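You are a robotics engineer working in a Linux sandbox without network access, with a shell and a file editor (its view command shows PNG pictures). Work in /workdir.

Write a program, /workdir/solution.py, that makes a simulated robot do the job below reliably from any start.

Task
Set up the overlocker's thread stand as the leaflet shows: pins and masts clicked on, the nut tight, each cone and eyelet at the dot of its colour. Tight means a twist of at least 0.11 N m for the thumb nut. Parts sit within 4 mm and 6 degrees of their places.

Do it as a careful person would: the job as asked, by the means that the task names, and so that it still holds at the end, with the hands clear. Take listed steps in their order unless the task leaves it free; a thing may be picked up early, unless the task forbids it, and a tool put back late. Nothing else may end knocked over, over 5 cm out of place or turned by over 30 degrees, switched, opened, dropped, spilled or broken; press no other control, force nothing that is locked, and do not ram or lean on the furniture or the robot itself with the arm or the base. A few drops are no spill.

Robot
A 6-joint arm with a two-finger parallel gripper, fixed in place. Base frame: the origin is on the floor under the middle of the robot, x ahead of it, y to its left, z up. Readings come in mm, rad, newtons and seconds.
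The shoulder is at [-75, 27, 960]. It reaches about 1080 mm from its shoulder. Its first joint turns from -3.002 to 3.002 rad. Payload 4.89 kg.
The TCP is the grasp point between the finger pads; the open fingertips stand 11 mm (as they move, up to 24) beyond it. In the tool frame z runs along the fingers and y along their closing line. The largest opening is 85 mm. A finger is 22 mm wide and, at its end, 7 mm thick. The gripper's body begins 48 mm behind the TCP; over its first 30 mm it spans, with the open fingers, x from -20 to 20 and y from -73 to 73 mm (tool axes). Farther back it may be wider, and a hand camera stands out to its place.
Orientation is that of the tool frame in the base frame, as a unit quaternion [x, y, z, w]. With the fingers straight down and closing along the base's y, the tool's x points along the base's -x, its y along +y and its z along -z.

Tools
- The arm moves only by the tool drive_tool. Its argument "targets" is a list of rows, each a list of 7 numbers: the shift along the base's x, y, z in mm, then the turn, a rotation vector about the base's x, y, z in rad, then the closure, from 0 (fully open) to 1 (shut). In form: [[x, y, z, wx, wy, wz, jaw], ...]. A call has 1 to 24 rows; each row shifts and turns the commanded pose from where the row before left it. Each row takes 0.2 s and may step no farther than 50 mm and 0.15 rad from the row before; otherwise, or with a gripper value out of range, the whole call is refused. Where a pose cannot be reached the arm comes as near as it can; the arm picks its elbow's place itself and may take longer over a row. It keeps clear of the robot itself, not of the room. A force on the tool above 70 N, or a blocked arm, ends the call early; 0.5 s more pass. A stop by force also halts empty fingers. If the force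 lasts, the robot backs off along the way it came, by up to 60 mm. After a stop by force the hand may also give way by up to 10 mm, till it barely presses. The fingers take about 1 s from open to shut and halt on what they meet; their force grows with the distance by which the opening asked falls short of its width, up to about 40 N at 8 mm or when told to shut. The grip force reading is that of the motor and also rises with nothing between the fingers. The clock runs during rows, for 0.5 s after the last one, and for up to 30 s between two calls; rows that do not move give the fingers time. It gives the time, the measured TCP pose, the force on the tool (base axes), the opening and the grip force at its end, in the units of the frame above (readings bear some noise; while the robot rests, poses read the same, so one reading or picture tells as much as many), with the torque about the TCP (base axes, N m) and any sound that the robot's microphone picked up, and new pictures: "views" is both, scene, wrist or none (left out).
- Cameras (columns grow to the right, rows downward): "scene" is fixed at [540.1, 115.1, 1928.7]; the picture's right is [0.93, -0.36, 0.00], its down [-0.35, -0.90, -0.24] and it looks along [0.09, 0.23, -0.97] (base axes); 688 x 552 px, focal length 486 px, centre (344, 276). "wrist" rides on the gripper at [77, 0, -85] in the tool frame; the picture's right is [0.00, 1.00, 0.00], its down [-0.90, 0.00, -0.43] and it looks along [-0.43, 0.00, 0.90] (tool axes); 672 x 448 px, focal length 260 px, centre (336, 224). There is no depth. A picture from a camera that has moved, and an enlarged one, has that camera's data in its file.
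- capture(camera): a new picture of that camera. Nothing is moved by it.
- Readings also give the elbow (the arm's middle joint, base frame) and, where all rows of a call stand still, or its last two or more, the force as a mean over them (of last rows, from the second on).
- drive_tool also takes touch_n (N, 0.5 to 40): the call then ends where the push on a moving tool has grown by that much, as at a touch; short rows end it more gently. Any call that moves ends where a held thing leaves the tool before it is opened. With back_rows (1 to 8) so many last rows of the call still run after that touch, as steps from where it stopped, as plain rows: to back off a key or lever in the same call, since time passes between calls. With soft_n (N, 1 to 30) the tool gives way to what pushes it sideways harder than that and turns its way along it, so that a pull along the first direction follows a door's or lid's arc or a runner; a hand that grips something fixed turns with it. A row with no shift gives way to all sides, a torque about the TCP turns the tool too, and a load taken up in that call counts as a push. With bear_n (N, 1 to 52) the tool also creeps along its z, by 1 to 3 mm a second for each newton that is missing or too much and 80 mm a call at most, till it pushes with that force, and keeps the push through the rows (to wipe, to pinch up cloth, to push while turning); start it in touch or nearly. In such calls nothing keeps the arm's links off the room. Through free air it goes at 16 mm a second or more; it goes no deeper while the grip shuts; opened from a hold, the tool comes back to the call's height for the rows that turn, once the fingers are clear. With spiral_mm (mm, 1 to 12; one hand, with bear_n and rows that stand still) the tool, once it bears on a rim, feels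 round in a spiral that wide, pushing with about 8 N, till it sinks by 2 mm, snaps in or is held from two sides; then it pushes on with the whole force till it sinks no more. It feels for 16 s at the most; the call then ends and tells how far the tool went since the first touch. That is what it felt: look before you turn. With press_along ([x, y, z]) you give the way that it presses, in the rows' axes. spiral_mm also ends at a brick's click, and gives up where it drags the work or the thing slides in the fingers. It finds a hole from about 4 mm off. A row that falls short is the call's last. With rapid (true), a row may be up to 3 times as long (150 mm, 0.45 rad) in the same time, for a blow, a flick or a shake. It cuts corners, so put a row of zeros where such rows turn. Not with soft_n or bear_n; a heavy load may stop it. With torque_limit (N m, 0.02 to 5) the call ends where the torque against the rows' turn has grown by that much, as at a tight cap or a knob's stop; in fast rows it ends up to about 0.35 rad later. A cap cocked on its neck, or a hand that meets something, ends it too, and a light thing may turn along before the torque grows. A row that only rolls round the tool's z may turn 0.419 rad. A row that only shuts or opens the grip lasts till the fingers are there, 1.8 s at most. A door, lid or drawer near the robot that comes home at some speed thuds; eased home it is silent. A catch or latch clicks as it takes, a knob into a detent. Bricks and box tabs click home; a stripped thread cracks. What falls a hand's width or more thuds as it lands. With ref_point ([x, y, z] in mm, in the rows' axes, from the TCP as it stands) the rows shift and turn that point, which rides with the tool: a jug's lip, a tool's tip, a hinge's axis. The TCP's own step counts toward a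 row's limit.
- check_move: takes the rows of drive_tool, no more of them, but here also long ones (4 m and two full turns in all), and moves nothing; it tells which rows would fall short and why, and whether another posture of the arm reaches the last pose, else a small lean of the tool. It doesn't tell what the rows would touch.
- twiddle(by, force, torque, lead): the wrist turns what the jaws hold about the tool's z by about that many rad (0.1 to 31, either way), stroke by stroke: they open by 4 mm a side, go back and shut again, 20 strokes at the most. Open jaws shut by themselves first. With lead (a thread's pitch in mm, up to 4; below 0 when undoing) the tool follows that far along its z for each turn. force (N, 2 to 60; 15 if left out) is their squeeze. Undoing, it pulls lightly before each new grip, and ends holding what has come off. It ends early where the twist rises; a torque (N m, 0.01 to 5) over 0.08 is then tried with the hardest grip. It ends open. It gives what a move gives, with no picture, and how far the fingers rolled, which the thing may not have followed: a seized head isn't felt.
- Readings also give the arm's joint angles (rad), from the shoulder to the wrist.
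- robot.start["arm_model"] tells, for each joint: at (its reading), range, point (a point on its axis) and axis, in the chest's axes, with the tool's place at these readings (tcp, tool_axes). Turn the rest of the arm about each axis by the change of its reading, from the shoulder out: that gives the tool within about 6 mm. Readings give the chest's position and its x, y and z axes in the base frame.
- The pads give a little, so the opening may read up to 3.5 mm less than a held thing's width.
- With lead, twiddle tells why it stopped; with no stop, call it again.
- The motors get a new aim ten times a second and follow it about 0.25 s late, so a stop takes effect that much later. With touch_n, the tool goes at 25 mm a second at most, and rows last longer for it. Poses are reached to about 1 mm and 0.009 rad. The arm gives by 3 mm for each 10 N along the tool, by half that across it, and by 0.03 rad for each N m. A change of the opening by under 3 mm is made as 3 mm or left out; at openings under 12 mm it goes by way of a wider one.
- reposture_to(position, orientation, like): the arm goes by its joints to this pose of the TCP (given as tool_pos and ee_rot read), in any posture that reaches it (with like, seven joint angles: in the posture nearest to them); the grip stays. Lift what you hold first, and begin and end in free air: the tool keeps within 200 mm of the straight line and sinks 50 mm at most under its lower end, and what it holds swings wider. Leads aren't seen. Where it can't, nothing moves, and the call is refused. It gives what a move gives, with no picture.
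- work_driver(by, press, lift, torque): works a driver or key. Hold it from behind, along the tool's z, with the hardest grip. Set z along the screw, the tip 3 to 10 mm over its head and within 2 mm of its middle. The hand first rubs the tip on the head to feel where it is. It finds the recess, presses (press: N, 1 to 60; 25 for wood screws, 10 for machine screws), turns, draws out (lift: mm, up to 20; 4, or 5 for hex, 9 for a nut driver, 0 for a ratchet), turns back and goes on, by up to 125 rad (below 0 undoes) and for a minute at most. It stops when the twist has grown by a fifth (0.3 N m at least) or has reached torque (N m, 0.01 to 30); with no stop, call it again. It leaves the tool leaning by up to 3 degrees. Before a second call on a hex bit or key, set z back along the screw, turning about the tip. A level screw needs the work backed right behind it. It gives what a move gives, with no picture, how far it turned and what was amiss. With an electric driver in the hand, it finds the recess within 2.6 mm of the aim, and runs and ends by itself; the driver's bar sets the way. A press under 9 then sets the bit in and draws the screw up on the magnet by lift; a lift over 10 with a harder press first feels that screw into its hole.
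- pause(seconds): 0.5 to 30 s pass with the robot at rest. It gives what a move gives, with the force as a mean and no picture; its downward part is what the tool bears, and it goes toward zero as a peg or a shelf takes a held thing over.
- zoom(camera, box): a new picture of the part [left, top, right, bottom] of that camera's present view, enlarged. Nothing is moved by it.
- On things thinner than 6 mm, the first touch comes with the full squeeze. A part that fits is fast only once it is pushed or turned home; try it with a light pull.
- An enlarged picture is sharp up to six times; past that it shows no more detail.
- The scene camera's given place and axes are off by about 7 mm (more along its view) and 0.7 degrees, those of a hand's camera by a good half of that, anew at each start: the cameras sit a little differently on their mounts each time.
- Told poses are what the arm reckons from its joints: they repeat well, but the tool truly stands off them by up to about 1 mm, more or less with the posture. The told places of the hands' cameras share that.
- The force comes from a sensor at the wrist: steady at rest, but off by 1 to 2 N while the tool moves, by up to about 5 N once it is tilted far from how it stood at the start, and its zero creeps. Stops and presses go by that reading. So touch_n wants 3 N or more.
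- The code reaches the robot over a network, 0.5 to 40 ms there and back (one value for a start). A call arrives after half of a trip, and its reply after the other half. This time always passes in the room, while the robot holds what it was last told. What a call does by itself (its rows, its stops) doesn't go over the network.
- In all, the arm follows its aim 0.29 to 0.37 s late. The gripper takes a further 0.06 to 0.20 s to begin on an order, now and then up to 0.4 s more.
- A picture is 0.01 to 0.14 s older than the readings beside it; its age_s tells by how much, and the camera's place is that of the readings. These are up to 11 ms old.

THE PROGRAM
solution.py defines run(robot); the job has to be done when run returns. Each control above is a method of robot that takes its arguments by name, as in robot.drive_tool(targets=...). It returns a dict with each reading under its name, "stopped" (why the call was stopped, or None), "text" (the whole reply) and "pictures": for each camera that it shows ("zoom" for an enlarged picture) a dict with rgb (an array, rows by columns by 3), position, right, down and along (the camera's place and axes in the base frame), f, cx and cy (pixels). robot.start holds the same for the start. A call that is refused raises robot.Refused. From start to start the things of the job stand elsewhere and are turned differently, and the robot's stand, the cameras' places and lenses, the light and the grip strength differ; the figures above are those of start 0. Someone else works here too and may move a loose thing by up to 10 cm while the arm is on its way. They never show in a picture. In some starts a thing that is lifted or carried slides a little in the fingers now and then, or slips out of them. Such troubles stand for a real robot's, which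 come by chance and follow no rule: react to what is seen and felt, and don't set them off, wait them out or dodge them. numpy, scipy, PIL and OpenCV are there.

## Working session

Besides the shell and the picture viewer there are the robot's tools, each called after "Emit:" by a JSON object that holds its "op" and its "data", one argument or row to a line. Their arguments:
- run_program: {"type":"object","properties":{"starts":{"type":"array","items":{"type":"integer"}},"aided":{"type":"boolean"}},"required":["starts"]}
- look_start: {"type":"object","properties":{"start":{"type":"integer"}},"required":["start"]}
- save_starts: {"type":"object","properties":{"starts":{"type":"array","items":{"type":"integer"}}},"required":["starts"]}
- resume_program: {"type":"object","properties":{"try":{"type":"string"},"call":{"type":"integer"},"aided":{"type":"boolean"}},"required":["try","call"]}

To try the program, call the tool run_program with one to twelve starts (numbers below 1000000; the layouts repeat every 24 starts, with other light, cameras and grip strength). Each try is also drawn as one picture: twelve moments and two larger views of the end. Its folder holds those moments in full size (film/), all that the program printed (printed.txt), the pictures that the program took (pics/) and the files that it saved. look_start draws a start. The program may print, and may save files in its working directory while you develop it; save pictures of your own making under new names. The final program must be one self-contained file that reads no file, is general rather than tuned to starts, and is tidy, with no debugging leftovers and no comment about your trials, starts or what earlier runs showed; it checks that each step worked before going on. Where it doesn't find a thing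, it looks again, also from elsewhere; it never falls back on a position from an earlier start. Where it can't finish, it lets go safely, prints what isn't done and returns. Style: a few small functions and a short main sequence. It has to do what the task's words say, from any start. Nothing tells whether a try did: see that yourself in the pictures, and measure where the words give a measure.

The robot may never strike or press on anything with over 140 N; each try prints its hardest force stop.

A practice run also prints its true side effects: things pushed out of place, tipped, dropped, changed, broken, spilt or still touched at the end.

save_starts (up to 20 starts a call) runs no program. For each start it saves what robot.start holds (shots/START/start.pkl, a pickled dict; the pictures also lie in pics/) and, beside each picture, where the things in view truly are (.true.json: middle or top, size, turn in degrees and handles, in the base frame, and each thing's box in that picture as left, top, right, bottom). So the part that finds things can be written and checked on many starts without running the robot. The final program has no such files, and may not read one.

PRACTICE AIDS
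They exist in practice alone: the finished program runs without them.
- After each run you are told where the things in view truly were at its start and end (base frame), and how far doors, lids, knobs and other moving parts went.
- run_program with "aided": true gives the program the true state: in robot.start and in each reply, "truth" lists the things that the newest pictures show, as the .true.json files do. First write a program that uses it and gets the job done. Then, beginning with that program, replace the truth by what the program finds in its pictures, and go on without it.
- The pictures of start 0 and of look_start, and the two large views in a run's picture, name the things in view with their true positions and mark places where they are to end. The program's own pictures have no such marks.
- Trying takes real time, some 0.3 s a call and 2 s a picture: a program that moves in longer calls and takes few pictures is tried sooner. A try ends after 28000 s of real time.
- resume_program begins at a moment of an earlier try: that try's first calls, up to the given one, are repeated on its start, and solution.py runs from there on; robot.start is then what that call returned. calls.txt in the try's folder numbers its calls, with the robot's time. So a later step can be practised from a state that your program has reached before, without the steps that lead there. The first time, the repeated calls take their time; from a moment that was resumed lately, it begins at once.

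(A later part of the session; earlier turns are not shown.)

```bash
cd /workdir && ls -la . src dev runs && cat src/a_core.py
```

```text
.:
total 40
drwxr-xr-x  8 agent agent 4096 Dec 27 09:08 .
drwxr-xr-x 22 root  root  4096 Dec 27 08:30 ..
drwxr-xr-x  2 agent agent 4096 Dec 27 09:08 dev
drwxr-xr-x  2 agent agent 4096 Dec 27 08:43 pics
drwxr-xr-x 13 agent agent 4096 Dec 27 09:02 runs
drwxr-xr-x 14 agent agent 4096 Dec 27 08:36 shots
-rw-r--r--  1 agent agent 4973 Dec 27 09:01 solution.py
drwxr-xr-x  2 agent agent 4096 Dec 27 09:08 src
drwxr-xr-x  3 agent agent 4096 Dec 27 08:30 start0

dev:
total 56
drwxr-xr-x 2 agent agent 4096 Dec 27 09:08 .
drwxr-xr-x 8 agent agent 4096 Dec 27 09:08 ..
-rw-r--r-- 1 agent agent  232 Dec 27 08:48 cal0.npy
-rw-r--r-- 1 agent agent 2917 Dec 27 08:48 cal0.py
-rw-r--r-- 1 agent agent 2074 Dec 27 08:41 e1.py
-rw-r--r-- 1 agent agent 1563 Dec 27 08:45 e2.py
-rw-r--r-- 1 agent agent 4024 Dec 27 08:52 e3.py
-rw-r--r-- 1 agent agent  994 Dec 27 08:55 e4.py
-rw-r--r-- 1 agent agent 1270 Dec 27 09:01 e5.py
-rw-r--r-- 1 agent agent 3790 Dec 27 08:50 geo0.py
-rw-r--r-- 1 agent agent 2356 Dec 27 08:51 geo1.py
-rw-r--r-- 1 agent agent 3703 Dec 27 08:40 kin0.py
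-rw-r--r-- 1 agent agent  578 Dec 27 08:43 mont.py
-rw-r--r-- 1 agent agent 2399 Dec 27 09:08 tv.py

runs:
total 52
drwxr-xr-x 13 agent agent 4096 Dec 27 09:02 .
drwxr-xr-x  8 agent agent 4096 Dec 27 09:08 ..
drwxr-xr-x  4 agent agent 4096 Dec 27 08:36 002_start0
drwxr-xr-x  4 agent agent 4096 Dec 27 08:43 003_start0
drwxr-xr-x  4 agent agent 4096 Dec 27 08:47 004_start0
drwxr-xr-x  4 agent agent 4096 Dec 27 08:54 005_start0
drwxr-xr-x  4 agent agent 4096 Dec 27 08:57 006_start0
drwxr-xr-x  4 agent agent 4096 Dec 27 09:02 007_start1
drwxr-xr-x  4 agent agent 4096 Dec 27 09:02 007_start11
drwxr-xr-x  4 agent agent 4096 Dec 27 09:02 007_start2
drwxr-xr-x  4 agent agent 4096 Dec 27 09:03 007_start3
drwxr-xr-x  4 agent agent 4096 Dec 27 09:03 007_start8
drwxr-xr-x  4 agent agent 4096 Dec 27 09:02 007_start9

src:
total 36
drwxr-xr-x 2 agent agent  4096 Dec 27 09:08 .
drwxr-xr-x 8 agent agent  4096 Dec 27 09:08 ..
-rw-r--r-- 1 agent agent 10879 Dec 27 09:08 a_core.py
-rw-r--r-- 1 agent agent 14639 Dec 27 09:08 b_vision.py
"""Assembles the overlocker's thread stand in the order of its leaflet.

Lengths are in mm and angles in rad; poses are 4 x 4 matrices in the robot's base frame.
"""
from dataclasses import dataclass, field
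from functools import cached_property
from itertools import product

import cv2
import numpy as np
from scipy.optimize import least_squares
from scipy.spatial.transform import Rotation

# ---------------------------------------------------------------- geometry

EX, EY, UP = np.eye(3)
DEG = np.pi / 180


class Setback(Exception):
    """A step did not work out and has to be taken up again."""


def dot(a, b):
    return (a * b).sum(-1)


def norm(v):
    return np.linalg.norm(v, axis=-1)


def unit(v):
    return v / np.maximum(norm(v), 1e-9)[..., None]


def frame(position, axes=np.eye(3)):
    position = np.asarray(position, float)
    pose = np.zeros(np.broadcast_shapes(position.shape[:-1], axes.shape[:-2]) + (4, 4))
    pose[..., :3, :3], pose[..., :3, 3], pose[..., 3, 3] = axes, position, 1
    return pose


def turn(axis, angle=1.0):
    return frame([0, 0, 0], Rotation.from_rotvec(np.multiply.outer(angle, axis)).as_matrix())


def twist(step):
    """The pose for a shift and a rotation vector, given as six numbers."""
    step = np.asarray(step, float)
    return frame(step[..., :3], Rotation.from_rotvec(step[..., 3:]).as_matrix())


def apply(pose, points):
    return points @ np.swapaxes(pose[..., :3, :3], -1, -2) + pose[..., None, :3, 3]


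def between(start, goal):
    """The shift and rotation vector, in base axes, that take one pose to another."""
    spin = Rotation.from_matrix(goal[:3, :3] @ start[:3, :3].T).as_rotvec()
    return np.r_[goal[:3, 3] - start[:3, 3], spin]


def raised(pose, height):
    return frame(np.multiply.outer(height, UP)) @ pose


def segment_distance(points, a, b):
    along = np.clip(dot(points - a, b - a) / dot(b - a, b - a), 0, 1)
    return norm(points - a - along[..., None] * (b - a))


inv = np.linalg.inv

# ---------------------------------------------------------------- the robot

SHOULDER = np.array([60.0, 0.0, 960.0])
UPPER_ARM, FOREARM, SIDESTEP, WRIST, HAND = 425.0, 392.0, 134.0, 100.0, 242.1
JOINT_LOW = np.array([-2.9, -1.2, 0.10, 0.4, 0.3, -3.0])
JOINT_HIGH = np.array([2.9, 1.9, 2.75, 4.5, 2.84, 3.0])
CAMERA = frame([77, 0, -85]) @ turn(EY, -25.45 * DEG) @ turn(UP, 90 * DEG)
FULL_OPENING = 85.0


def skeleton(joints):
    """The elbow, the three wrist joints and the tool's pose at these joint angles."""
    swivel, shoulder, elbow, pitch, lean, roll = np.moveaxis(joints, -1, 0)[..., None]
    out = np.cos(swivel) * EX + np.sin(swivel) * EY
    left = np.cross(UP, out)
    bend = SHOULDER + UPPER_ARM * (np.sin(shoulder) * out + np.cos(shoulder) * UP)
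    first = bend + FOREARM * (np.sin(shoulder + elbow) * out + np.cos(shoulder + elbow) * UP)
    link = np.cos(pitch - shoulder - elbow) * out + np.sin(pitch - shoulder - elbow) * UP
    z = np.sin(lean) * np.cross(left, link) + np.cos(lean) * left
    x = -np.cos(roll) * link - np.sin(roll) * np.cross(z, link)
    second = first + SIDESTEP * left
    third = second + WRIST * link
    return bend, first, second, third, frame(third + HAND * z, np.stack([x, np.cross(z, x), z], -1))


def joints_for(pose):
    """Joint angles, elbow up, for tool poses; out of reach, the elbow comes out straight."""
    x, z = pose[..., :3, 0], pose[..., :3, 2]
    wrist = pose[..., :3, 3] - HAND * z - SHOULDER
    swivel = np.arctan2(wrist[..., 1], wrist[..., 0])
    swivel = swivel - np.arcsin(np.minimum(SIDESTEP / norm(wrist[..., :2]), 1))
    out = np.stack([np.cos(swivel), np.sin(swivel), 0 * swivel], -1)
    left = np.cross(UP, out)
    link = unit(np.cross(z, left))
    ahead, above = dot(wrist - WRIST * link, out), dot(wrist - WRIST * link, UP)
    stretch = (ahead ** 2 + above ** 2 - UPPER_ARM ** 2 - FOREARM ** 2) / (2 * UPPER_ARM * FOREARM)
    elbow = np.arccos(np.clip(stretch, -1, 1))
    shoulder = np.arctan2(ahead, above)
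    shoulder = shoulder - np.arctan2(FOREARM * np.sin(elbow), UPPER_ARM + FOREARM * np.cos(elbow))
    pitch = shoulder + elbow + np.arctan2(link[..., 2], dot(link, out))
    lean = np.arccos(np.clip(dot(z, left), -1, 1))
    roll = np.arctan2(-dot(x, np.cross(z, link)), -dot(x, link))
    return np.stack([swivel, shoulder, elbow, pitch, lean, roll], -1)


def fingertip(opening):
    """How far the fingertips stand beyond the TCP; their linkage swings them forward as they shut."""
    return np.sqrt(57.15 ** 2 - (opening / 2 - 5.2) ** 2) - 32.8


def hand_boxes(opening):
    """Lower and upper corners, in the tool frame, of the fingers, the palm and what is fixed to it."""
    y, z = opening / 2, fingertip(opening)
    finger = np.array([[[-11, y, z - 38], [11, y + 7, z]],
                       [[-8, y + 7, z - 40], [8, y + 14, z - 6]],
                       [[-19, y, -50], [19, y + 30, z - 39]],
                       [[-15, 30, -92], [15, 63 + y / 4, -36]]])
    rest = np.array([[[-20, -44, -96], [20, 44, -47]],
                     [[35, -13, -122], [95, 13, -80]],
                     [[-54, -20, -117], [-31, 20, -79]]])
    return np.concatenate([finger, np.sort(finger * [1, -1, 1], axis=1), rest])


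def box_corners(boxes):
    return np.stack([boxes[:, pick, [0, 1, 2]] for pick in product((0, 1), repeat=3)], 1)


# ---------------------------------------------------------------- the parts


@dataclass
class Solid:
    """A convex piece of a part: a lower and an upper outline; a flat mark where the two coincide."""
    colour: str
    rims: np.ndarray

    @property
    def corners(self):
        return self.rims.reshape(-1, 3)

    def surface(self, spacing=7.0):
        """Points spread over the sides and the top."""
        loop = np.concatenate([self.rims, self.rims[:, :1]], 1)
        run = np.r_[0, np.cumsum(norm(np.diff(loop[0], axis=0)))]
        stops = np.linspace(0, run[-1], int(run[-1] / spacing) + 5)
        low, high = (np.stack([np.interp(stops, run, c) for c in rim.T], 1) for rim in loop)
        middle = self.rims[1].mean(0)
        sides = np.linspace(low, high, int(norm(high - low).max() / spacing) + 2)
        top = np.linspace(high, 0 * high + middle, int(norm(high - middle).min() / (2 * spacing)) + 2)
        return np.concatenate([sides, top]).reshape(-1, 3)


def round_solid(colour, z0, z1, r0, r1=None, x=0.0, y=0.0):
    a = np.linspace(0, 2 * np.pi, 48, endpoint=False)
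    return Solid(colour, np.array([np.c_[x + r * np.cos(a), y + r * np.sin(a), 0 * a + z]
                                   for r, z in ((r0, z0), (r1 or r0, z1))]))


def box_solid(colour, z0, z1, length, width=None, y=0.0, bevel=0.6):
    a, b = length / 2, (width or length) / 2
    half = np.array([[a, b - bevel], [a - bevel, b], [bevel - a, b], [-a, b - bevel]])
    outline = np.r_[half, -half] + [0, y]
    return Solid(colour, np.array([np.c_[outline, np.full(8, z)] for z in (z0, z1)]))


@dataclass(eq=False)
class Part:
    """A kind of part. Its origin is the middle of its foot and its z runs up its axis."""
    name: str
    solids: list
    marks: list = field(default_factory=list)
    sides: int = 0            # ways round in which it fits; 0 for any
    rests: tuple = (0,)       # tilts of its axis, in degrees, at which it stays on the table
    grips: tuple = ()         # height on the axis and width, for each place to hold it by
    depth: float = 0.0        # how far it goes on after it first meets its seat
    push: float = 0.0         # N, to send it home
    clicks: bool = False

    @cached_property
    def points(self):
        return np.concatenate([solid.surface() for solid in self.solids])

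    @cached_property
    def middle(self):
        return UP * self.points[:, 2].max() / 2

    @cached_property
    def radius(self):
        return norm(self.points - self.middle).max()

    def resting(self, tilt, level):
        """Its pose at rest on a level, with its middle over the origin."""
        pose = turn(EY, tilt * DEG) @ frame(-self.middle)
        return raised(pose, level - apply(pose, self.points)[:, 2].min())

    def spins(self, step=15):
        return turn(UP, np.arange(0, 360, 360 / self.sides if self.sides else step) * DEG)


ROW = {"yellow": -117.0, "green": -39.0, "red": 39.0, "blue": 117.0}
PLATE, STUD_Y, POST_Y, DOT_Y = 12.0, -13.0, 51.0, -61.0

BASE = Part("base", [box_solid("grey", 0, PLATE, 330, 149.5, bevel=2), box_solid("metal", PLATE, 33, 14, y=POST_Y)]
            + [round_solid("metal", PLATE, 20, 4, x=x, y=STUD_Y) for x in ROW.values()],
            [round_solid(colour, PLATE, PLATE, 8.6, x=x, y=DOT_Y) for colour, x in ROW.items()], sides=1)
PIN = Part("spool pin", [round_solid("white", 0, 11, 12), round_solid("white", 11, 12, 12, 11),
                         round_solid("white", 12, 64.5, 4), round_solid("white", 64.5, 66, 4, 2.6)],
           rests=(0, 98.5), grips=((42, 8), (34, 8)), depth=8, push=25, clicks=True)
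HOLDER = Part("cone holder", [round_solid("black", 0, 32, 25.6, 21.8)],
              rests=(0, 97, 180), grips=((17, 48),), depth=54, push=8)
MAST = Part("long mast", [box_solid("slate", 0, 28, 32, bevel=1), box_solid("metal", 28, 125, 12)],
            sides=4, rests=(0, 95.8), grips=((100, 12), (75, 12), (50, 12)), depth=21, push=28, clicks=True)
EXTENSION = Part("mast extension", [box_solid("slate", 0, 25, 26, bevel=1), box_solid("metal", 25, 83, 12),
                                    box_solid("slate", 83, 89, 22), box_solid("metal", 89, 100, 11.6),
                                    round_solid("metal", 100, 112, 2.9)],
                 sides=4, rests=(0, 91.8), grips=((72, 22), (55, 12)), depth=20, push=28, clicks=True)
BAR = Part("guide bar", [box_solid("white", 0, 12, 256, 20.5)]
           + [round_solid(colour, 0, 11.5, 8.8, x=x, y=-17) for colour, x in ROW.items()],
           [round_solid(colour, 12, 12, 6.9, x=x) for colour, x in ROW.items()]
           + [box_solid("hole", 12, 12, 12.5, bevel=0.1)], sides=1, grips=((6, 20),), depth=11, push=8)
NUT = Part("thumb nut", [round_solid("black", 0, 14, 12.8)], rests=(0, 90), grips=((7, 26),), depth=11, push=6)
CONES = {colour: Part(f"{colour} cone",
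                      [round_solid(colour, 7, 96, 32, 21.5), round_solid(colour, 96, 101, 21.5, 17),
                       round_solid("card", 0, 7, 31), round_solid("card", 101, 110, 16)],
                      rests=(0, 96.7), grips=((88, 47), (65, 52)), depth=32, push=6) for colour in ROW}


@dataclass(eq=False)
class Thing:
    """One part in the room, with its pose as last seen."""
    part: Part
    pose: np.ndarray
    fitted: bool = False

    @property
    def points(self):
        return apply(self.pose, self.part.points)

    @property
    def middle(self):
        return apply(self.pose, self.part.middle)[0]

    @property
    def upright(self):
        return self.pose[2, 2] > 0.9
```

```bash
cd /workdir && cat src/b_vision.py && cat dev/tv.py && cat dev/kin0.py && cat solution.py | head -150
```

```text
# ---------------------------------------------------------------- seeing

# Mean and spread of (brightness, red over blue, green over both), as logarithms and against the wood.
COLOURS = {"wood": ((-0.05, 0.0, 0.0), (0.22, 0.04, 0.02)),
           "white": ((0.15, -0.14, -0.03), (0.2, 0.04, 0.02)),
           "grey": ((0.05, -0.25, -0.03), (0.18, 0.04, 0.02)),
           "metal": ((-0.4, -0.15, -0.04), (0.25, 0.08, 0.03)),
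           "slate": ((-0.85, -0.24, -0.03), (0.22, 0.1, 0.04)),
           "black": ((-1.3, -0.17, -0.03), (0.35, 0.12, 0.05)),
           "red": ((-0.75, 0.95, -0.6), (0.45, 0.35, 0.2)),
           "green": ((-0.8, -0.5, 0.55), (0.45, 0.3, 0.2)),
           "blue": ((-0.65, -1.2, -0.1), (0.45, 0.35, 0.12)),
           "yellow": ((-0.45, 1.15, 0.5), (0.45, 0.4, 0.2)),
           "other": ((-0.4, 0.3, 0.0), (0.7, 0.6, 0.3))}
FAINT = ("metal", "card", "hole")


def colour_features(rgb, blur):
    red, green, blue = cv2.split(np.log(cv2.GaussianBlur(rgb.astype(np.float32), (0, 0), blur) + 4))
    return np.dstack([(red + green + blue) / 3, red - blue, green - (red + blue) / 2])


def sample(image, pixels):
    x, y = np.moveaxis(pixels.astype(np.float32), -1, 0)
    return cv2.remap(image, x, y, cv2.INTER_LINEAR)


def fill(mask, pixels, value=1):
    hull = cv2.convexHull(np.clip(pixels * 16, -1e6, 1e6).astype(np.int32))
    cv2.fillConvexPoly(mask, hull, value, cv2.LINE_8, 4)


def grown(mask, pixels):
    size = 2 * int(round(pixels)) + 1
    return cv2.dilate(mask, cv2.getStructuringElement(cv2.MORPH_ELLIPSE, (size, size)))


class View:
    """A picture with its camera; mount corrects the camera's told pose."""

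    def __init__(self, picture, mount=np.eye(4)):
        self.rgb, self.f = picture["rgb"], picture["f"]
        self.centre = np.array([picture["cx"], picture["cy"]]) - 0.5
        self.told = frame(picture["position"], np.array([picture[k] for k in ("right", "down", "along")]).T)
        self.pose = self.told @ mount
        self.size = np.array(self.rgb.shape[1::-1])
        self.hidden = np.zeros(self.rgb.shape[:2], np.uint8)

    def local(self, points):
        return (points - self.pose[:3, 3]) @ self.pose[:3, :3]

    def project(self, points):
        local = self.local(points)
        return self.f * local[..., :2] / np.maximum(local[..., 2:], 1) + self.centre

    def scale(self, point):
        """Pixels for each mm at this point."""
        return self.f / max(self.local(point)[2], 1)

    def cast(self, points, level):
        """Where the rays through these points meet a level."""
        rays = points - self.pose[:3, 3]
        return self.pose[:3, 3] + rays * (level - self.pose[2, 3]) / np.minimum(rays[..., 2:], -1e-3)

    def hide(self, shapes):
        """Marks what these convex shapes cover as being of no use."""
        for corners in shapes:
            if self.local(corners)[:, 2].min() > 5:
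                fill(self.hidden, self.project(corners))
        self.hidden = grown(self.hidden, 2 + self.f / 200)
        return self


def shapes_of(things):
    return [apply(thing.pose, solid.corners) for thing in things for solid in thing.part.solids]


def outline(view, part, pose, marks_only=False):
    """Visible points of the part's outline (part frame), their normals in the picture and their weights."""
    solids = [] if marks_only else part.solids[:1 if part is BASE else None]
    cover = np.zeros_like(view.hidden)
    for solid in solids:
        fill(cover, view.project(apply(pose, solid.corners)))
    found = []
    for solid, is_mark in [(s, False) for s in solids] + [(s, True) for s in part.marks]:
        pixels = view.project(apply(pose, solid.corners))
        ring = cv2.convexHull(pixels.astype(np.float32), returnPoints=False)[:, 0]
        ring = np.r_[ring, ring[0]]
        run = np.r_[0, np.cumsum(norm(np.diff(pixels[ring], axis=0)))]
        stops = np.arange(0, run[-1], max(1.5 if is_mark else 4, run[-1] / 200))
        points = np.stack([np.interp(stops, run, c) for c in solid.corners[ring].T], 1)
        normals = unit(np.diff(pixels[ring], axis=0))[np.searchsorted(run, stops, "right") - 1, ::-1] * [1, -1]
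        pixels = view.project(apply(pose, points))
        good = (pixels > 6).all(1) & (pixels < view.size - 6).all(1) & (sample(view.hidden, pixels[None])[0] == 0)
        if not is_mark:
            good &= sample(cover, (pixels + 3 * normals)[None])[0] == 0
        weights = np.full(len(points), 0.3 if solid.colour in FAINT else 1.0)
        found.append((points[good], normals[good], weights[good]))
    return [np.concatenate(column) for column in zip(*found)]


def edge_field(view, blur):
    """The picture's colour gradients, scaled so that a faint but true edge measures about 1."""
    features = colour_features(view.rgb, blur) * np.float32([1, 2.5, 2.5])
    return [cv2.Sobel(features, -1, *order, scale=blur * 5) for order in ((1, 0), (0, 1))]


def outline_scores(view, part, pose, trials, blur):
    """How well, up to 1, edges in the picture run along the outline at each of the trial poses."""
    points, normals, weights = outline(view, part, pose)
    if len(points) < 25:
        return np.zeros(len(trials))
    gx, gy = edge_field(view, blur)
    directions = np.dstack([dot(gx, gx) - dot(gy, gy), 2 * dot(gx, gy)]) / (dot(gx, gx) + dot(gy, gy) + 1)[..., None]
    wanted = np.c_[normals[:, 0] ** 2 - normals[:, 1] ** 2, 2 * normals.prod(1)] * (weights / weights.sum())[:, None]
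    seen = sample(directions, view.project(apply(trials, points)))
    return np.einsum("tpk,pk->t", seen, wanted)


def edge_matches(view, part, pose, reach, marks_only=False):
    """For each outline point, the strongest edge within reach (pixels) along its normal."""
    points, normals, weights = outline(view, part, pose, marks_only)
    if not len(points):
        return points, normals, normals, weights
    steps = np.linspace(-reach, reach, 33)
    line = view.project(apply(pose, points))[:, None] + normals[:, None] * steps[:, None]
    gx, gy = (sample(gradient, line) for gradient in edge_field(view, 1.0))
    strength = norm(gx * normals[:, :1, None] + gy * normals[:, 1:, None])
    peaks = (strength / np.maximum(strength.max(1, keepdims=True), 1e-6)) ** 16
    targets = (line * peaks[..., None]).sum(1) / np.maximum(peaks.sum(1), 1e-6)[:, None]
    return points, normals, targets, weights * np.minimum(strength.max(1) / 2, 1)


def misfit(view, pose, matches):
    points, normals, targets, weights = matches
    return dot(view.project(apply(pose, points)) - targets, normals) * weights


def locate(view, part, pose, pivot, spread, marks_only=False):
    """Fits the part's outline to the picture and returns the pose and its score.

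    The part may shift along and turn about the axes of pivot by up to the six numbers in spread.
    """
    scale = view.scale(apply(pose, part.middle)[0])
    spread = np.array(spread, float)
    free = np.flatnonzero(spread)
    lever = np.array([1, 1, 1] + [part.radius] * 3)
    grid = max(1.2, 1.5 / scale, (np.prod(2 * (spread * lever)[free]) / 4000) ** (1 / len(free)))
    steps = np.array(list(product(*(np.linspace(-s, s, 2 * int(n) + 1) * (n >= 1)
                                    for s, n in zip(spread, spread * lever / grid)))))
    moved = lambda step: pivot @ twist(step) @ inv(pivot) @ pose
    scores = outline_scores(view, part, pose, moved(steps), max(1.0, 0.4 * grid * scale))
    step = steps[np.argmax(scores - 0.03 * norm(steps[:, free] / spread[free]))]

    def residuals(values, matches):
        step[free] = values
        return np.r_[misfit(view, moved(step), matches), values / spread[free]]

    for reach in (1.5 * grid, grid, 0.6, 0.4):
        matches = edge_matches(view, part, moved(step), max(reach * scale, 2.5), marks_only)
        step[free] = least_squares(residuals, step[free], args=(matches,), loss="cauchy",
                                   f_scale=max(reach * scale / 4, 0.5), x_scale=spread[free]).x
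    pose = moved(step)
    return pose, outline_scores(view, part, pose, pose[None], max(1.0, 0.35 * scale))[0]


class Ground:
    """A picture laid out on the table's level, with each cell's likelihood of each colour."""

    def __init__(self, view, level, corner, size, wood, cell=1.5):
        self.view, self.level, self.corner, self.cell = view, level, np.array(corner[:2]), cell
        columns, rows = (np.array(size[:2]) / cell).astype(int)
        places = self.place(np.stack(np.meshgrid(np.arange(columns), np.arange(rows)), -1))
        pixels = view.project(places)
        self.seen = (pixels > 1).all(-1) & (pixels < view.size - 2).all(-1) & (sample(view.hidden, pixels) == 0)
        blur = max(0.7, 0.4 * cell * view.scale(places[rows // 2, columns // 2]))
        features = sample(colour_features(view.rgb, blur), pixels)
        relative = features - self.wood_field(features, np.float32(wood))
        odds = [np.exp(-dot(off, off) / 2) / np.sqrt(np.prod(spread, dtype=np.float32)) + 1e-12
                for mean, spread in COLOURS.values() for off in [(relative - np.float32(mean)) / np.float32(spread)]]
        self.colours = dict(zip(COLOURS, odds / sum(odds)))
        self.wood = self.colours["wood"] * self.seen > 0.5
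        self.colours["dark"] = self.colours["black"] + self.colours["slate"]
        self.colours["bare"] = self.colours["wood"].copy()
        self.blank(~self.seen)

    def wood_field(self, features, wood):
        """The colour that bare wood has at each cell, under the light that falls there."""
        shrink = int(12 / self.cell)
        coarse, seen = features[::shrink, ::shrink], self.seen[::shrink, ::shrink]
        alike = seen & (abs(coarse - wood)[..., 1:] < (0.09, 0.05)).all(-1)
        local = np.median(coarse[alike], 0) if alike.sum() > 20 else wood
        for _ in range(6):
            bare = np.float32(seen & (abs(coarse - local) < (0.35, 0.05, 0.03)).all(-1))[..., None]
            spread = cv2.GaussianBlur(np.dstack([coarse * bare, bare]), (0, 0), 4)
            local = (spread[..., :3] + 0.02 * local) / (spread[..., 3:] + 0.02)
        return cv2.resize(local, features.shape[1::-1])

    def place(self, cells):
        return np.concatenate([self.corner + self.cell * cells, np.full(cells.shape[:-1] + (1,), self.level)], -1)

    def cells(self, points):
        return (self.view.cast(points, self.level)[..., :2] - self.corner) / self.cell

    def mask(self, shapes, margin=0.0):
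        mask = np.zeros(self.seen.shape, np.uint8)
        for corners in shapes:
            fill(mask, self.cells(corners))
        return grown(mask, margin / self.cell) > 0

    def blank(self, mask):
        """Lets these cells speak neither for nor against any part."""
        for likelihood in self.colours.values():
            likelihood[mask] = 0.45

    def explain(self, thing):
        """Takes a known thing out of the search; the base's plate then counts as bare ground."""
        if thing.part is BASE:
            plate = self.mask(shapes_of([thing]), 4)
            self.colours["bare"][plate] = np.minimum(self.colours["bare"] + self.colours["grey"], 1)[plate]
            self.blank(self.mask([apply(thing.pose, s.corners) for s in BASE.solids[1:] + BASE.marks], 3))
        else:
            self.blank(self.mask(shapes_of([thing]), 2))


def match_colours(ground, part, pose, reach=12):
    """Slides the part's coloured silhouette about near a pose; returns the best score and pose."""
    layers = [(solid.colour, ground.cells(apply(pose, solid.corners))) for solid in part.solids + part.marks]
    every = np.concatenate([cells for _, cells in layers])
    low, slack = np.floor(every.min(0)).astype(int) - 5, int(reach / ground.cell)
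    size = np.ceil(every.max(0)).astype(int) + 5 - low
    if (low < slack).any() or (low + size + slack > ground.seen.shape[::-1]).any():
        return 0.0, pose
    names = list(dict.fromkeys(colour for colour, _ in layers))
    labels = np.zeros(size[::-1], np.uint8)
    for colour, cells in layers:
        fill(labels, cells - low, names.index(colour) + 1)
    body = np.uint8(labels > 0)
    templates = [(name, labels == k + 1, 0.4 if name in FAINT else 1.0) for k, name in enumerate(names)
                 if name in COLOURS and (name != "metal" or part is MAST)]
    templates.append(("bare", grown(body, 4) > grown(body, 1), 0.7 * sum(weight for *_, weight in templates)))
    window = np.s_[low[1] - slack:low[1] + size[1] + slack, low[0] - slack:low[0] + size[0] + slack]
    score = sum(weight * cv2.matchTemplate(ground.colours["dark" if name in ("black", "slate") else name][window],
                                           np.float32(mask / max(mask.sum(), 1)), cv2.TM_CCORR)
                for name, mask, weight in templates) / sum(weight for *_, weight in templates)
    _, best, _, cell = cv2.minMaxLoc(score)
    return best, frame(np.r_[(np.array(cell) - slack) * ground.cell, 0]) @ pose


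def find(ground, part, base=None):
    """The best scoring pose of the part at rest, as score and pose, tried at each patch of its colour."""
    anchor = part.marks[2] if part.marks else part.solids[0]
    likelihood = ground.colours["dark" if anchor.colour in ("black", "slate") else anchor.colour]
    depth = cv2.distanceTransform(np.uint8(likelihood > 0.5), cv2.DIST_L2, 5) * ground.cell
    depth = cv2.GaussianBlur(depth, (0, 0), 2)
    girth = np.ptp(anchor.corners[:, 0]) / 2
    peaks = (depth >= grown(depth, 10 / ground.cell)) & (depth > 0.25 * girth) & (depth < 1.7 * girth + 4)
    company = cv2.blur(ground.colours["bare"] + ground.colours["grey"] * (part is BASE), (int(110 / ground.cell),) * 2)
    seeds = cv2.connectedComponentsWithStats(np.uint8(peaks & (company > 0.35)))[3][1:]
    found = [(0.0, None)]
    for seed, tilt in product(ground.place(seeds), part.rests):
        on_plate = base is not None and (abs(apply(inv(base.pose), seed)[0, :2]) < (165, 75)).all()
        rest = part.resting(tilt, ground.level + PLATE * on_plate)
        spot = apply(rest, anchor.corners.mean(0))[0]
        pivot = frame(ground.view.cast(seed, spot[2]) * [1, 1, 0])
        trial = lambda yaw: match_colours(ground, part, pivot @ turn(UP, yaw * DEG) @ frame(spot * [-1, -1, 0]) @ rest)
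        step = 5 if part.marks else 12
        span = 360 if tilt % 180 else 360 / part.sides if part.sides else 1
        yaw = max(np.arange(0, span, step), key=lambda yaw: trial(yaw)[0])
        score, pose = max((trial(yaw + offset) for offset in np.linspace(-0.5, 0.5, 5) * step), key=lambda t: t[0])
        found.append((score - 0.03 * (tilt > 0), pose))
    return sorted(found, key=lambda item: -item[0])


import pickle,time,sys,glob
exec(open('src/a_core.py').read()+open('src/b_vision.py').read())
np.set_printoptions(precision=2, suppress=True, linewidth=200)
def load(s):
    L=pickle.load(open(f'runs/007_start{s}/log.pkl','rb'))
    full=L[1][1]['pictures']['scene']['rgb']
    t=[r['pictures']['zoom'] for k,r in L if k=='tile']
    q=[full[y:y+276,x:x+344] for x in (0,344) for y in (0,276)]
    ims=[np.float32(a['rgb'])*(b.mean((0,1))/a['rgb'].mean((0,1))) for a,b in zip(t,q)]
    im=np.hstack([np.vstack(ims[:2]),np.vstack(ims[2:])])
    return L,View(dict(t[0],rgb=im))
def draw(im,view,part,pose,col=(255,0,255)):
    for s in part.solids+part.marks:
        cv2.polylines(im,[cv2.convexHull((view.project(apply(pose,s.corners))*16).astype(np.int32))],True,col,1,cv2.LINE_AA,4)
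if __name__=='__main__':
  outs=[]
  for s in map(int,sys.argv[1:]):
    L,v=load(s); t0=time.time()
    h,w=v.rgb.shape[:2]; wood=np.median(colour_features(v.rgb[h//4:-h//4,w//4:-w//4],2).reshape(-1,3),0)
    T=L[1][1]['truth']; C=np.array([t['centre'] for t in T])
    g=Ground(v,740,C.min(0)-250,np.ptp(C,axis=0)+600,wood)
    lab=np.argmax([g.colours[k] for k in COLOURS],0)
    pal=np.uint8([[120,170,200],[255,255,255],[170,170,170],[200,100,200],[90,70,70],[0,0,0],[0,0,255],[0,200,0],[255,0,0],[0,255,255],[0,100,130]])
    print(s,wood,round(time.time()-t0,1))
    im=np.uint8(np.clip(v.rgb[...,::-1],0,255)).copy(); base=None
    for part,n in [(BASE,1)]+[(c,1) for c in CONES.values()]+[(BAR,1),(HOLDER,4),(MAST,1),(EXTENSION,1),(NUT,1),(PIN,4)]:
        t0=time.time(); f=find(g,part,base); acc=[]; rest=[]
        for sc,pose in f:
            if pose is None: break
            th=Thing(part,pose)
            if any(norm(th.middle-o.middle)<25 for o in acc): continue
            if len(acc)<n:
                acc.append(th); k=np.argmin(norm(C-th.middle)); rest.append(f'{sc:.2f}[{np.degrees(np.arccos(pose[2,2])):.0f}|{norm(C[k]-th.middle):.0f}]'); draw(im,v,part,pose)
            else: rest.append(f'next {sc:.2f}'); break
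        for th in acc: g.explain(th)
        if part is BASE: base=acc[0]
        print('  ',part.name,' '.join(rest),len(f),f'{time.time()-t0:.1f}s',end=';')
    print()
    outs.append(np.hstack([cv2.resize(im,(1000,800),interpolation=cv2.INTER_AREA),cv2.resize(pal[lab][::-1],(800,800),interpolation=cv2.INTER_AREA)]))
  cv2.imwrite('pics/a.png',np.vstack(outs[:2]))
import numpy as np, cv2, pickle, json, time
from scipy.spatial.transform import Rotation as Rot
np.set_printoptions(precision=2, suppress=True, linewidth=200)
UP = np.array([0., 0., 1.])
AXIS1 = np.array([60., 0., 960.])
UPPER, FORE, SIDE, WRIST, TOOL = 425., 392., 134., 100., 242.1
Q_LO = np.array([-2.967, -1.658, 0.035, -1.152, -2.967, -3.054])
Q_HI = np.array([2.967, 1.955, 2.862, 4.765, 2.967, 3.054])
def unit(v):
    v = np.asarray(v, float)
    return v / np.linalg.norm(v, axis=-1, keepdims=True)
def rot(v):
    return Rot.from_rotvec(v).as_matrix()
def forward(q):
    q = np.asarray(q, float)
    s = lambda a: np.sin(a)[..., None]
    c = lambda a: np.cos(a)[..., None]
    ex, ey = np.eye(3)[:2]
    r, l = c(q[..., 0]) * ex + s(q[..., 0]) * ey, c(q[..., 0]) * ey - s(q[..., 0]) * ex
    elbow = AXIS1 + UPPER * (s(q[..., 1]) * r + c(q[..., 1]) * UP)
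    a = q[..., 1] + q[..., 2]
    w1 = elbow + FORE * (s(a) * r + c(a) * UP)
    b = q[..., 3] - a
    u, n = c(b) * r + s(b) * UP, s(b) * r - c(b) * UP
    z = s(q[..., 4]) * n + c(q[..., 4]) * l
    v = np.cross(z, u)
    x = -c(q[..., 5]) * u - s(q[..., 5]) * v
    centre = w1 + SIDE * l + WRIST * u
    return centre + TOOL * z, np.stack([x, np.cross(z, x), z], -1)
def inverse(p, R):
    z, x = R[..., 2], R[..., 0]
    w = p - TOOL * z - AXIS1
    rho = np.hypot(w[..., 0], w[..., 1])
    q1 = np.arctan2(w[..., 1], w[..., 0]) - np.arcsin(np.minimum(SIDE / rho, 1))
    r = np.stack([np.cos(q1), np.sin(q1), 0 * q1], -1)
    l = np.cross(UP, r)
    dot = lambda a, b: (a * b).sum(-1)
    u = unit(np.cross(z, l))
    a, h = dot(w - WRIST * u, r), (w - WRIST * u)[..., 2]
    cos3 = (a * a + h * h - UPPER ** 2 - FORE ** 2) / (2 * UPPER * FORE)
    q3 = np.arccos(np.clip(cos3, -1, 1))
    q2 = np.arctan2(a, h) - np.arctan2(FORE * np.sin(q3), UPPER + FORE * np.cos(q3))
    q4 = q2 + q3 + np.arctan2(u[..., 2], dot(u, r))
    return np.stack([q1, q2, q3, q4, np.arccos(dot(z, l)), np.arctan2(-dot(x, np.cross(z, u)), -dot(x, u))], -1)
def pose(r):
    return np.array(r['tool_pos']), Rot.from_quat(r['ee_rot']).as_matrix()
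def joints(r):
    return np.delete(r['joint angles'], 2)
def tool_rot(yaw, tilt=0.):
    "camera toward azimuth yaw, fingers leaning toward it by tilt"
    h = np.array([np.cos(yaw), np.sin(yaw), 0])
    z = np.sin(tilt) * h - np.cos(tilt) * UP
    x = np.cos(tilt) * h + np.sin(tilt) * UP
    return np.stack([x, np.cross(z, x), z], -1)
class Arm:
    def __init__(s, robot):
        s.robot = robot; s.r = robot.start; s.jaw = 0.
    def drive(s, path, jaw=None, **kw):
        p, R = pose(s.r); rows = []
        if jaw is not None: s.jaw = jaw
        for p2, R2 in path:
            w = Rot.from_matrix(R2 @ R.T).as_rotvec()
            n = int(max(np.linalg.norm(p2 - p) / 49, np.linalg.norm(w) / .148)) + 1
            rows += [[*((p2 - p) / n), *(w / n), s.jaw]] * n
            p, R = p2, R2
        for i in range(0, len(rows), 24):
            s.r = s.robot.drive_tool(targets=[list(map(float, x)) for x in rows[i:i + 24]], **kw)
            if s.r['stopped']: print('STOP', s.r['stopped']); break
        return s.r
    def goto(s, p, R, jaw=None):
        q0, q1 = joints(s.r), inverse(np.array(p, float), R)
        P, Rs = forward(np.linspace(q0, q1, 200))
        L = np.maximum(np.linalg.norm(np.diff(P, axis=0), axis=1).sum() / 42, sum(Rot.from_matrix(a @ b.T).magnitude() for a, b in zip(Rs[1:], Rs[:-1])) / .13)
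        P, Rs = forward(np.linspace(q0, q1, int(L) + 2)[1:-1])
        return s.drive(list(zip(P, Rs)) + [(np.array(p, float), R)], jaw)
    def line(s, p, R=None, jaw=None, **kw):
        return s.drive([(np.array(p, float), pose(s.r)[1] if R is None else R)], jaw, **kw)
import numpy as np, cv2, pickle, json, time
from scipy.spatial.transform import Rotation as Rot
np.set_printoptions(precision=2, suppress=True, linewidth=200)
UP = np.array([0., 0., 1.])
AXIS1 = np.array([60., 0., 960.])
UPPER, FORE, SIDE, WRIST, TOOL = 425., 392., 134., 100., 242.1
Q_LO = np.array([-2.967, -1.658, 0.035, -1.152, -2.967, -3.054])
Q_HI = np.array([2.967, 1.955, 2.862, 4.765, 2.967, 3.054])
def unit(v):
    v = np.asarray(v, float)
    return v / np.linalg.norm(v, axis=-1, keepdims=True)
def rot(v):
    return Rot.from_rotvec(v).as_matrix()
def forward(q):
    q = np.asarray(q, float)
    s = lambda a: np.sin(a)[..., None]
    c = lambda a: np.cos(a)[..., None]
    ex, ey = np.eye(3)[:2]
    r, l = c(q[..., 0]) * ex + s(q[..., 0]) * ey, c(q[..., 0]) * ey - s(q[..., 0]) * ex
    elbow = AXIS1 + UPPER * (s(q[..., 1]) * r + c(q[..., 1]) * UP)
    a = q[..., 1] + q[..., 2]
    w1 = elbow + FORE * (s(a) * r + c(a) * UP)
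    b = q[..., 3] - a
    u, n = c(b) * r + s(b) * UP, s(b) * r - c(b) * UP
    z = s(q[..., 4]) * n + c(q[..., 4]) * l
    v = np.cross(z, u)
    x = -c(q[..., 5]) * u - s(q[..., 5]) * v
    centre = w1 + SIDE * l + WRIST * u
    return centre + TOOL * z, np.stack([x, np.cross(z, x), z], -1)
def inverse(p, R):
    z, x = R[..., 2], R[..., 0]
    w = p - TOOL * z - AXIS1
    rho = np.hypot(w[..., 0], w[..., 1])
    q1 = np.arctan2(w[..., 1], w[..., 0]) - np.arcsin(np.minimum(SIDE / rho, 1))
    r = np.stack([np.cos(q1), np.sin(q1), 0 * q1], -1)
    l = np.cross(UP, r)
    dot = lambda a, b: (a * b).sum(-1)
    u = unit(np.cross(z, l))
    a, h = dot(w - WRIST * u, r), (w - WRIST * u)[..., 2]
    cos3 = (a * a + h * h - UPPER ** 2 - FORE ** 2) / (2 * UPPER * FORE)
    q3 = np.arccos(np.clip(cos3, -1, 1))
    q2 = np.arctan2(a, h) - np.arctan2(FORE * np.sin(q3), UPPER + FORE * np.cos(q3))
    q4 = q2 + q3 + np.arctan2(u[..., 2], dot(u, r))
    return np.stack([q1, q2, q3, q4, np.arccos(dot(z, l)), np.arctan2(-dot(x, np.cross(z, u)), -dot(x, u))], -1)
def pose(r):
    return np.array(r['tool_pos']), Rot.from_quat(r['ee_rot']).as_matrix()
def joints(r):
    return np.delete(r['joint angles'], 2)
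def tool_rot(yaw, tilt=0.):
    "camera toward azimuth yaw, fingers leaning toward it by tilt"
    h = np.array([np.cos(yaw), np.sin(yaw), 0])
    z = np.sin(tilt) * h - np.cos(tilt) * UP
    x = np.cos(tilt) * h + np.sin(tilt) * UP
    return np.stack([x, np.cross(z, x), z], -1)
class Arm:
    def __init__(s, robot):
        s.robot = robot; s.r = robot.start; s.jaw = 0.
    def drive(s, path, jaw=None, **kw):
        p, R = pose(s.r); rows = []
        if jaw is not None: s.jaw = jaw
        for p2, R2 in path:
            w = Rot.from_matrix(R2 @ R.T).as_rotvec()
            n = int(max(np.linalg.norm(p2 - p) / 49, np.linalg.norm(w) / .148)) + 1
            rows += [[*((p2 - p) / n), *(w / n), s.jaw]] * n
            p, R = p2, R2
        for i in range(0, len(rows), 24):
            s.r = s.robot.drive_tool(targets=[list(map(float, x)) for x in rows[i:i + 24]], **kw)
            if s.r['stopped']: print('STOP', s.r['stopped']); break
        return s.r
    def goto(s, p, R, jaw=None):
        q0, q1 = joints(s.r), inverse(np.array(p, float), R)
        P, Rs = forward(np.linspace(q0, q1, 200))
        L = np.maximum(np.linalg.norm(np.diff(P, axis=0), axis=1).sum() / 42, sum(Rot.from_matrix(a @ b.T).magnitude() for a, b in zip(Rs[1:], Rs[:-1])) / .13)
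        P, Rs = forward(np.linspace(q0, q1, int(L) + 2)[1:-1])
        return s.drive(list(zip(P, Rs)) + [(np.array(p, float), R)], jaw)
    def line(s, p, R=None, jaw=None, **kw):
        return s.drive([(np.array(p, float), pose(s.r)[1] if R is None else R)], jaw, **kw)
CAM_P = np.array([77., 0, -85]); 
LOG=[]
def keep(tag, r):
    LOG.append((tag, {k: v for k, v in r.items() if k != 'text'})); return r
def run(robot):
    arm = Arm(robot)
    r = keep('start', robot.start)
    b = [t for t in r['truth'] if 'base' in t['name']][0]; yaw0 = np.radians(b['yaw']); b = np.array(b['centre'])
    az = np.arctan2(b[1], b[0] - 60)
    c = r['pictures']['scene']; side = np.sign(np.cross([np.cos(az), np.sin(az), 0], c['position'] - AXIS1)[2])
    q = np.array([az + (0.9 if side < 0 else 0.9), -.35, 2.3, 1.95, 1.57, 0])
    arm.goto(*forward(q))
    keep('scene', robot.capture(camera='scene'))
    for x in (0, 344):
        for y in (0, 276):
            keep('tile', robot.zoom(camera='scene', box=[x, y, x + 344, y + 276]))
    dots = b + rot([0, 0, yaw0]) @ [0, -61, -4]
    for yaw, tilt, dist in [(-2.6, -.0, 260), (-1.6, 0.4, 340), (-1.2,-.4,300), (0, -.45, 300), (1.2, -.4, 300), (1.6, .4, 340), (2.6, 0.3, 270)]:
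        R = tool_rot(az + np.pi + yaw, tilt)
        p = dots - R @ unit([-.15, 0, 1]) * dist - R @ CAM_P
        q = inverse(p, R)
        if q[2] < .1 or abs(q[5]) > 3: print('skip', yaw); continue
        arm.goto(p, R)
        keep('cal', robot.capture(camera='wrist'))
    pickle.dump(LOG, open('log.pkl', 'wb'))
```

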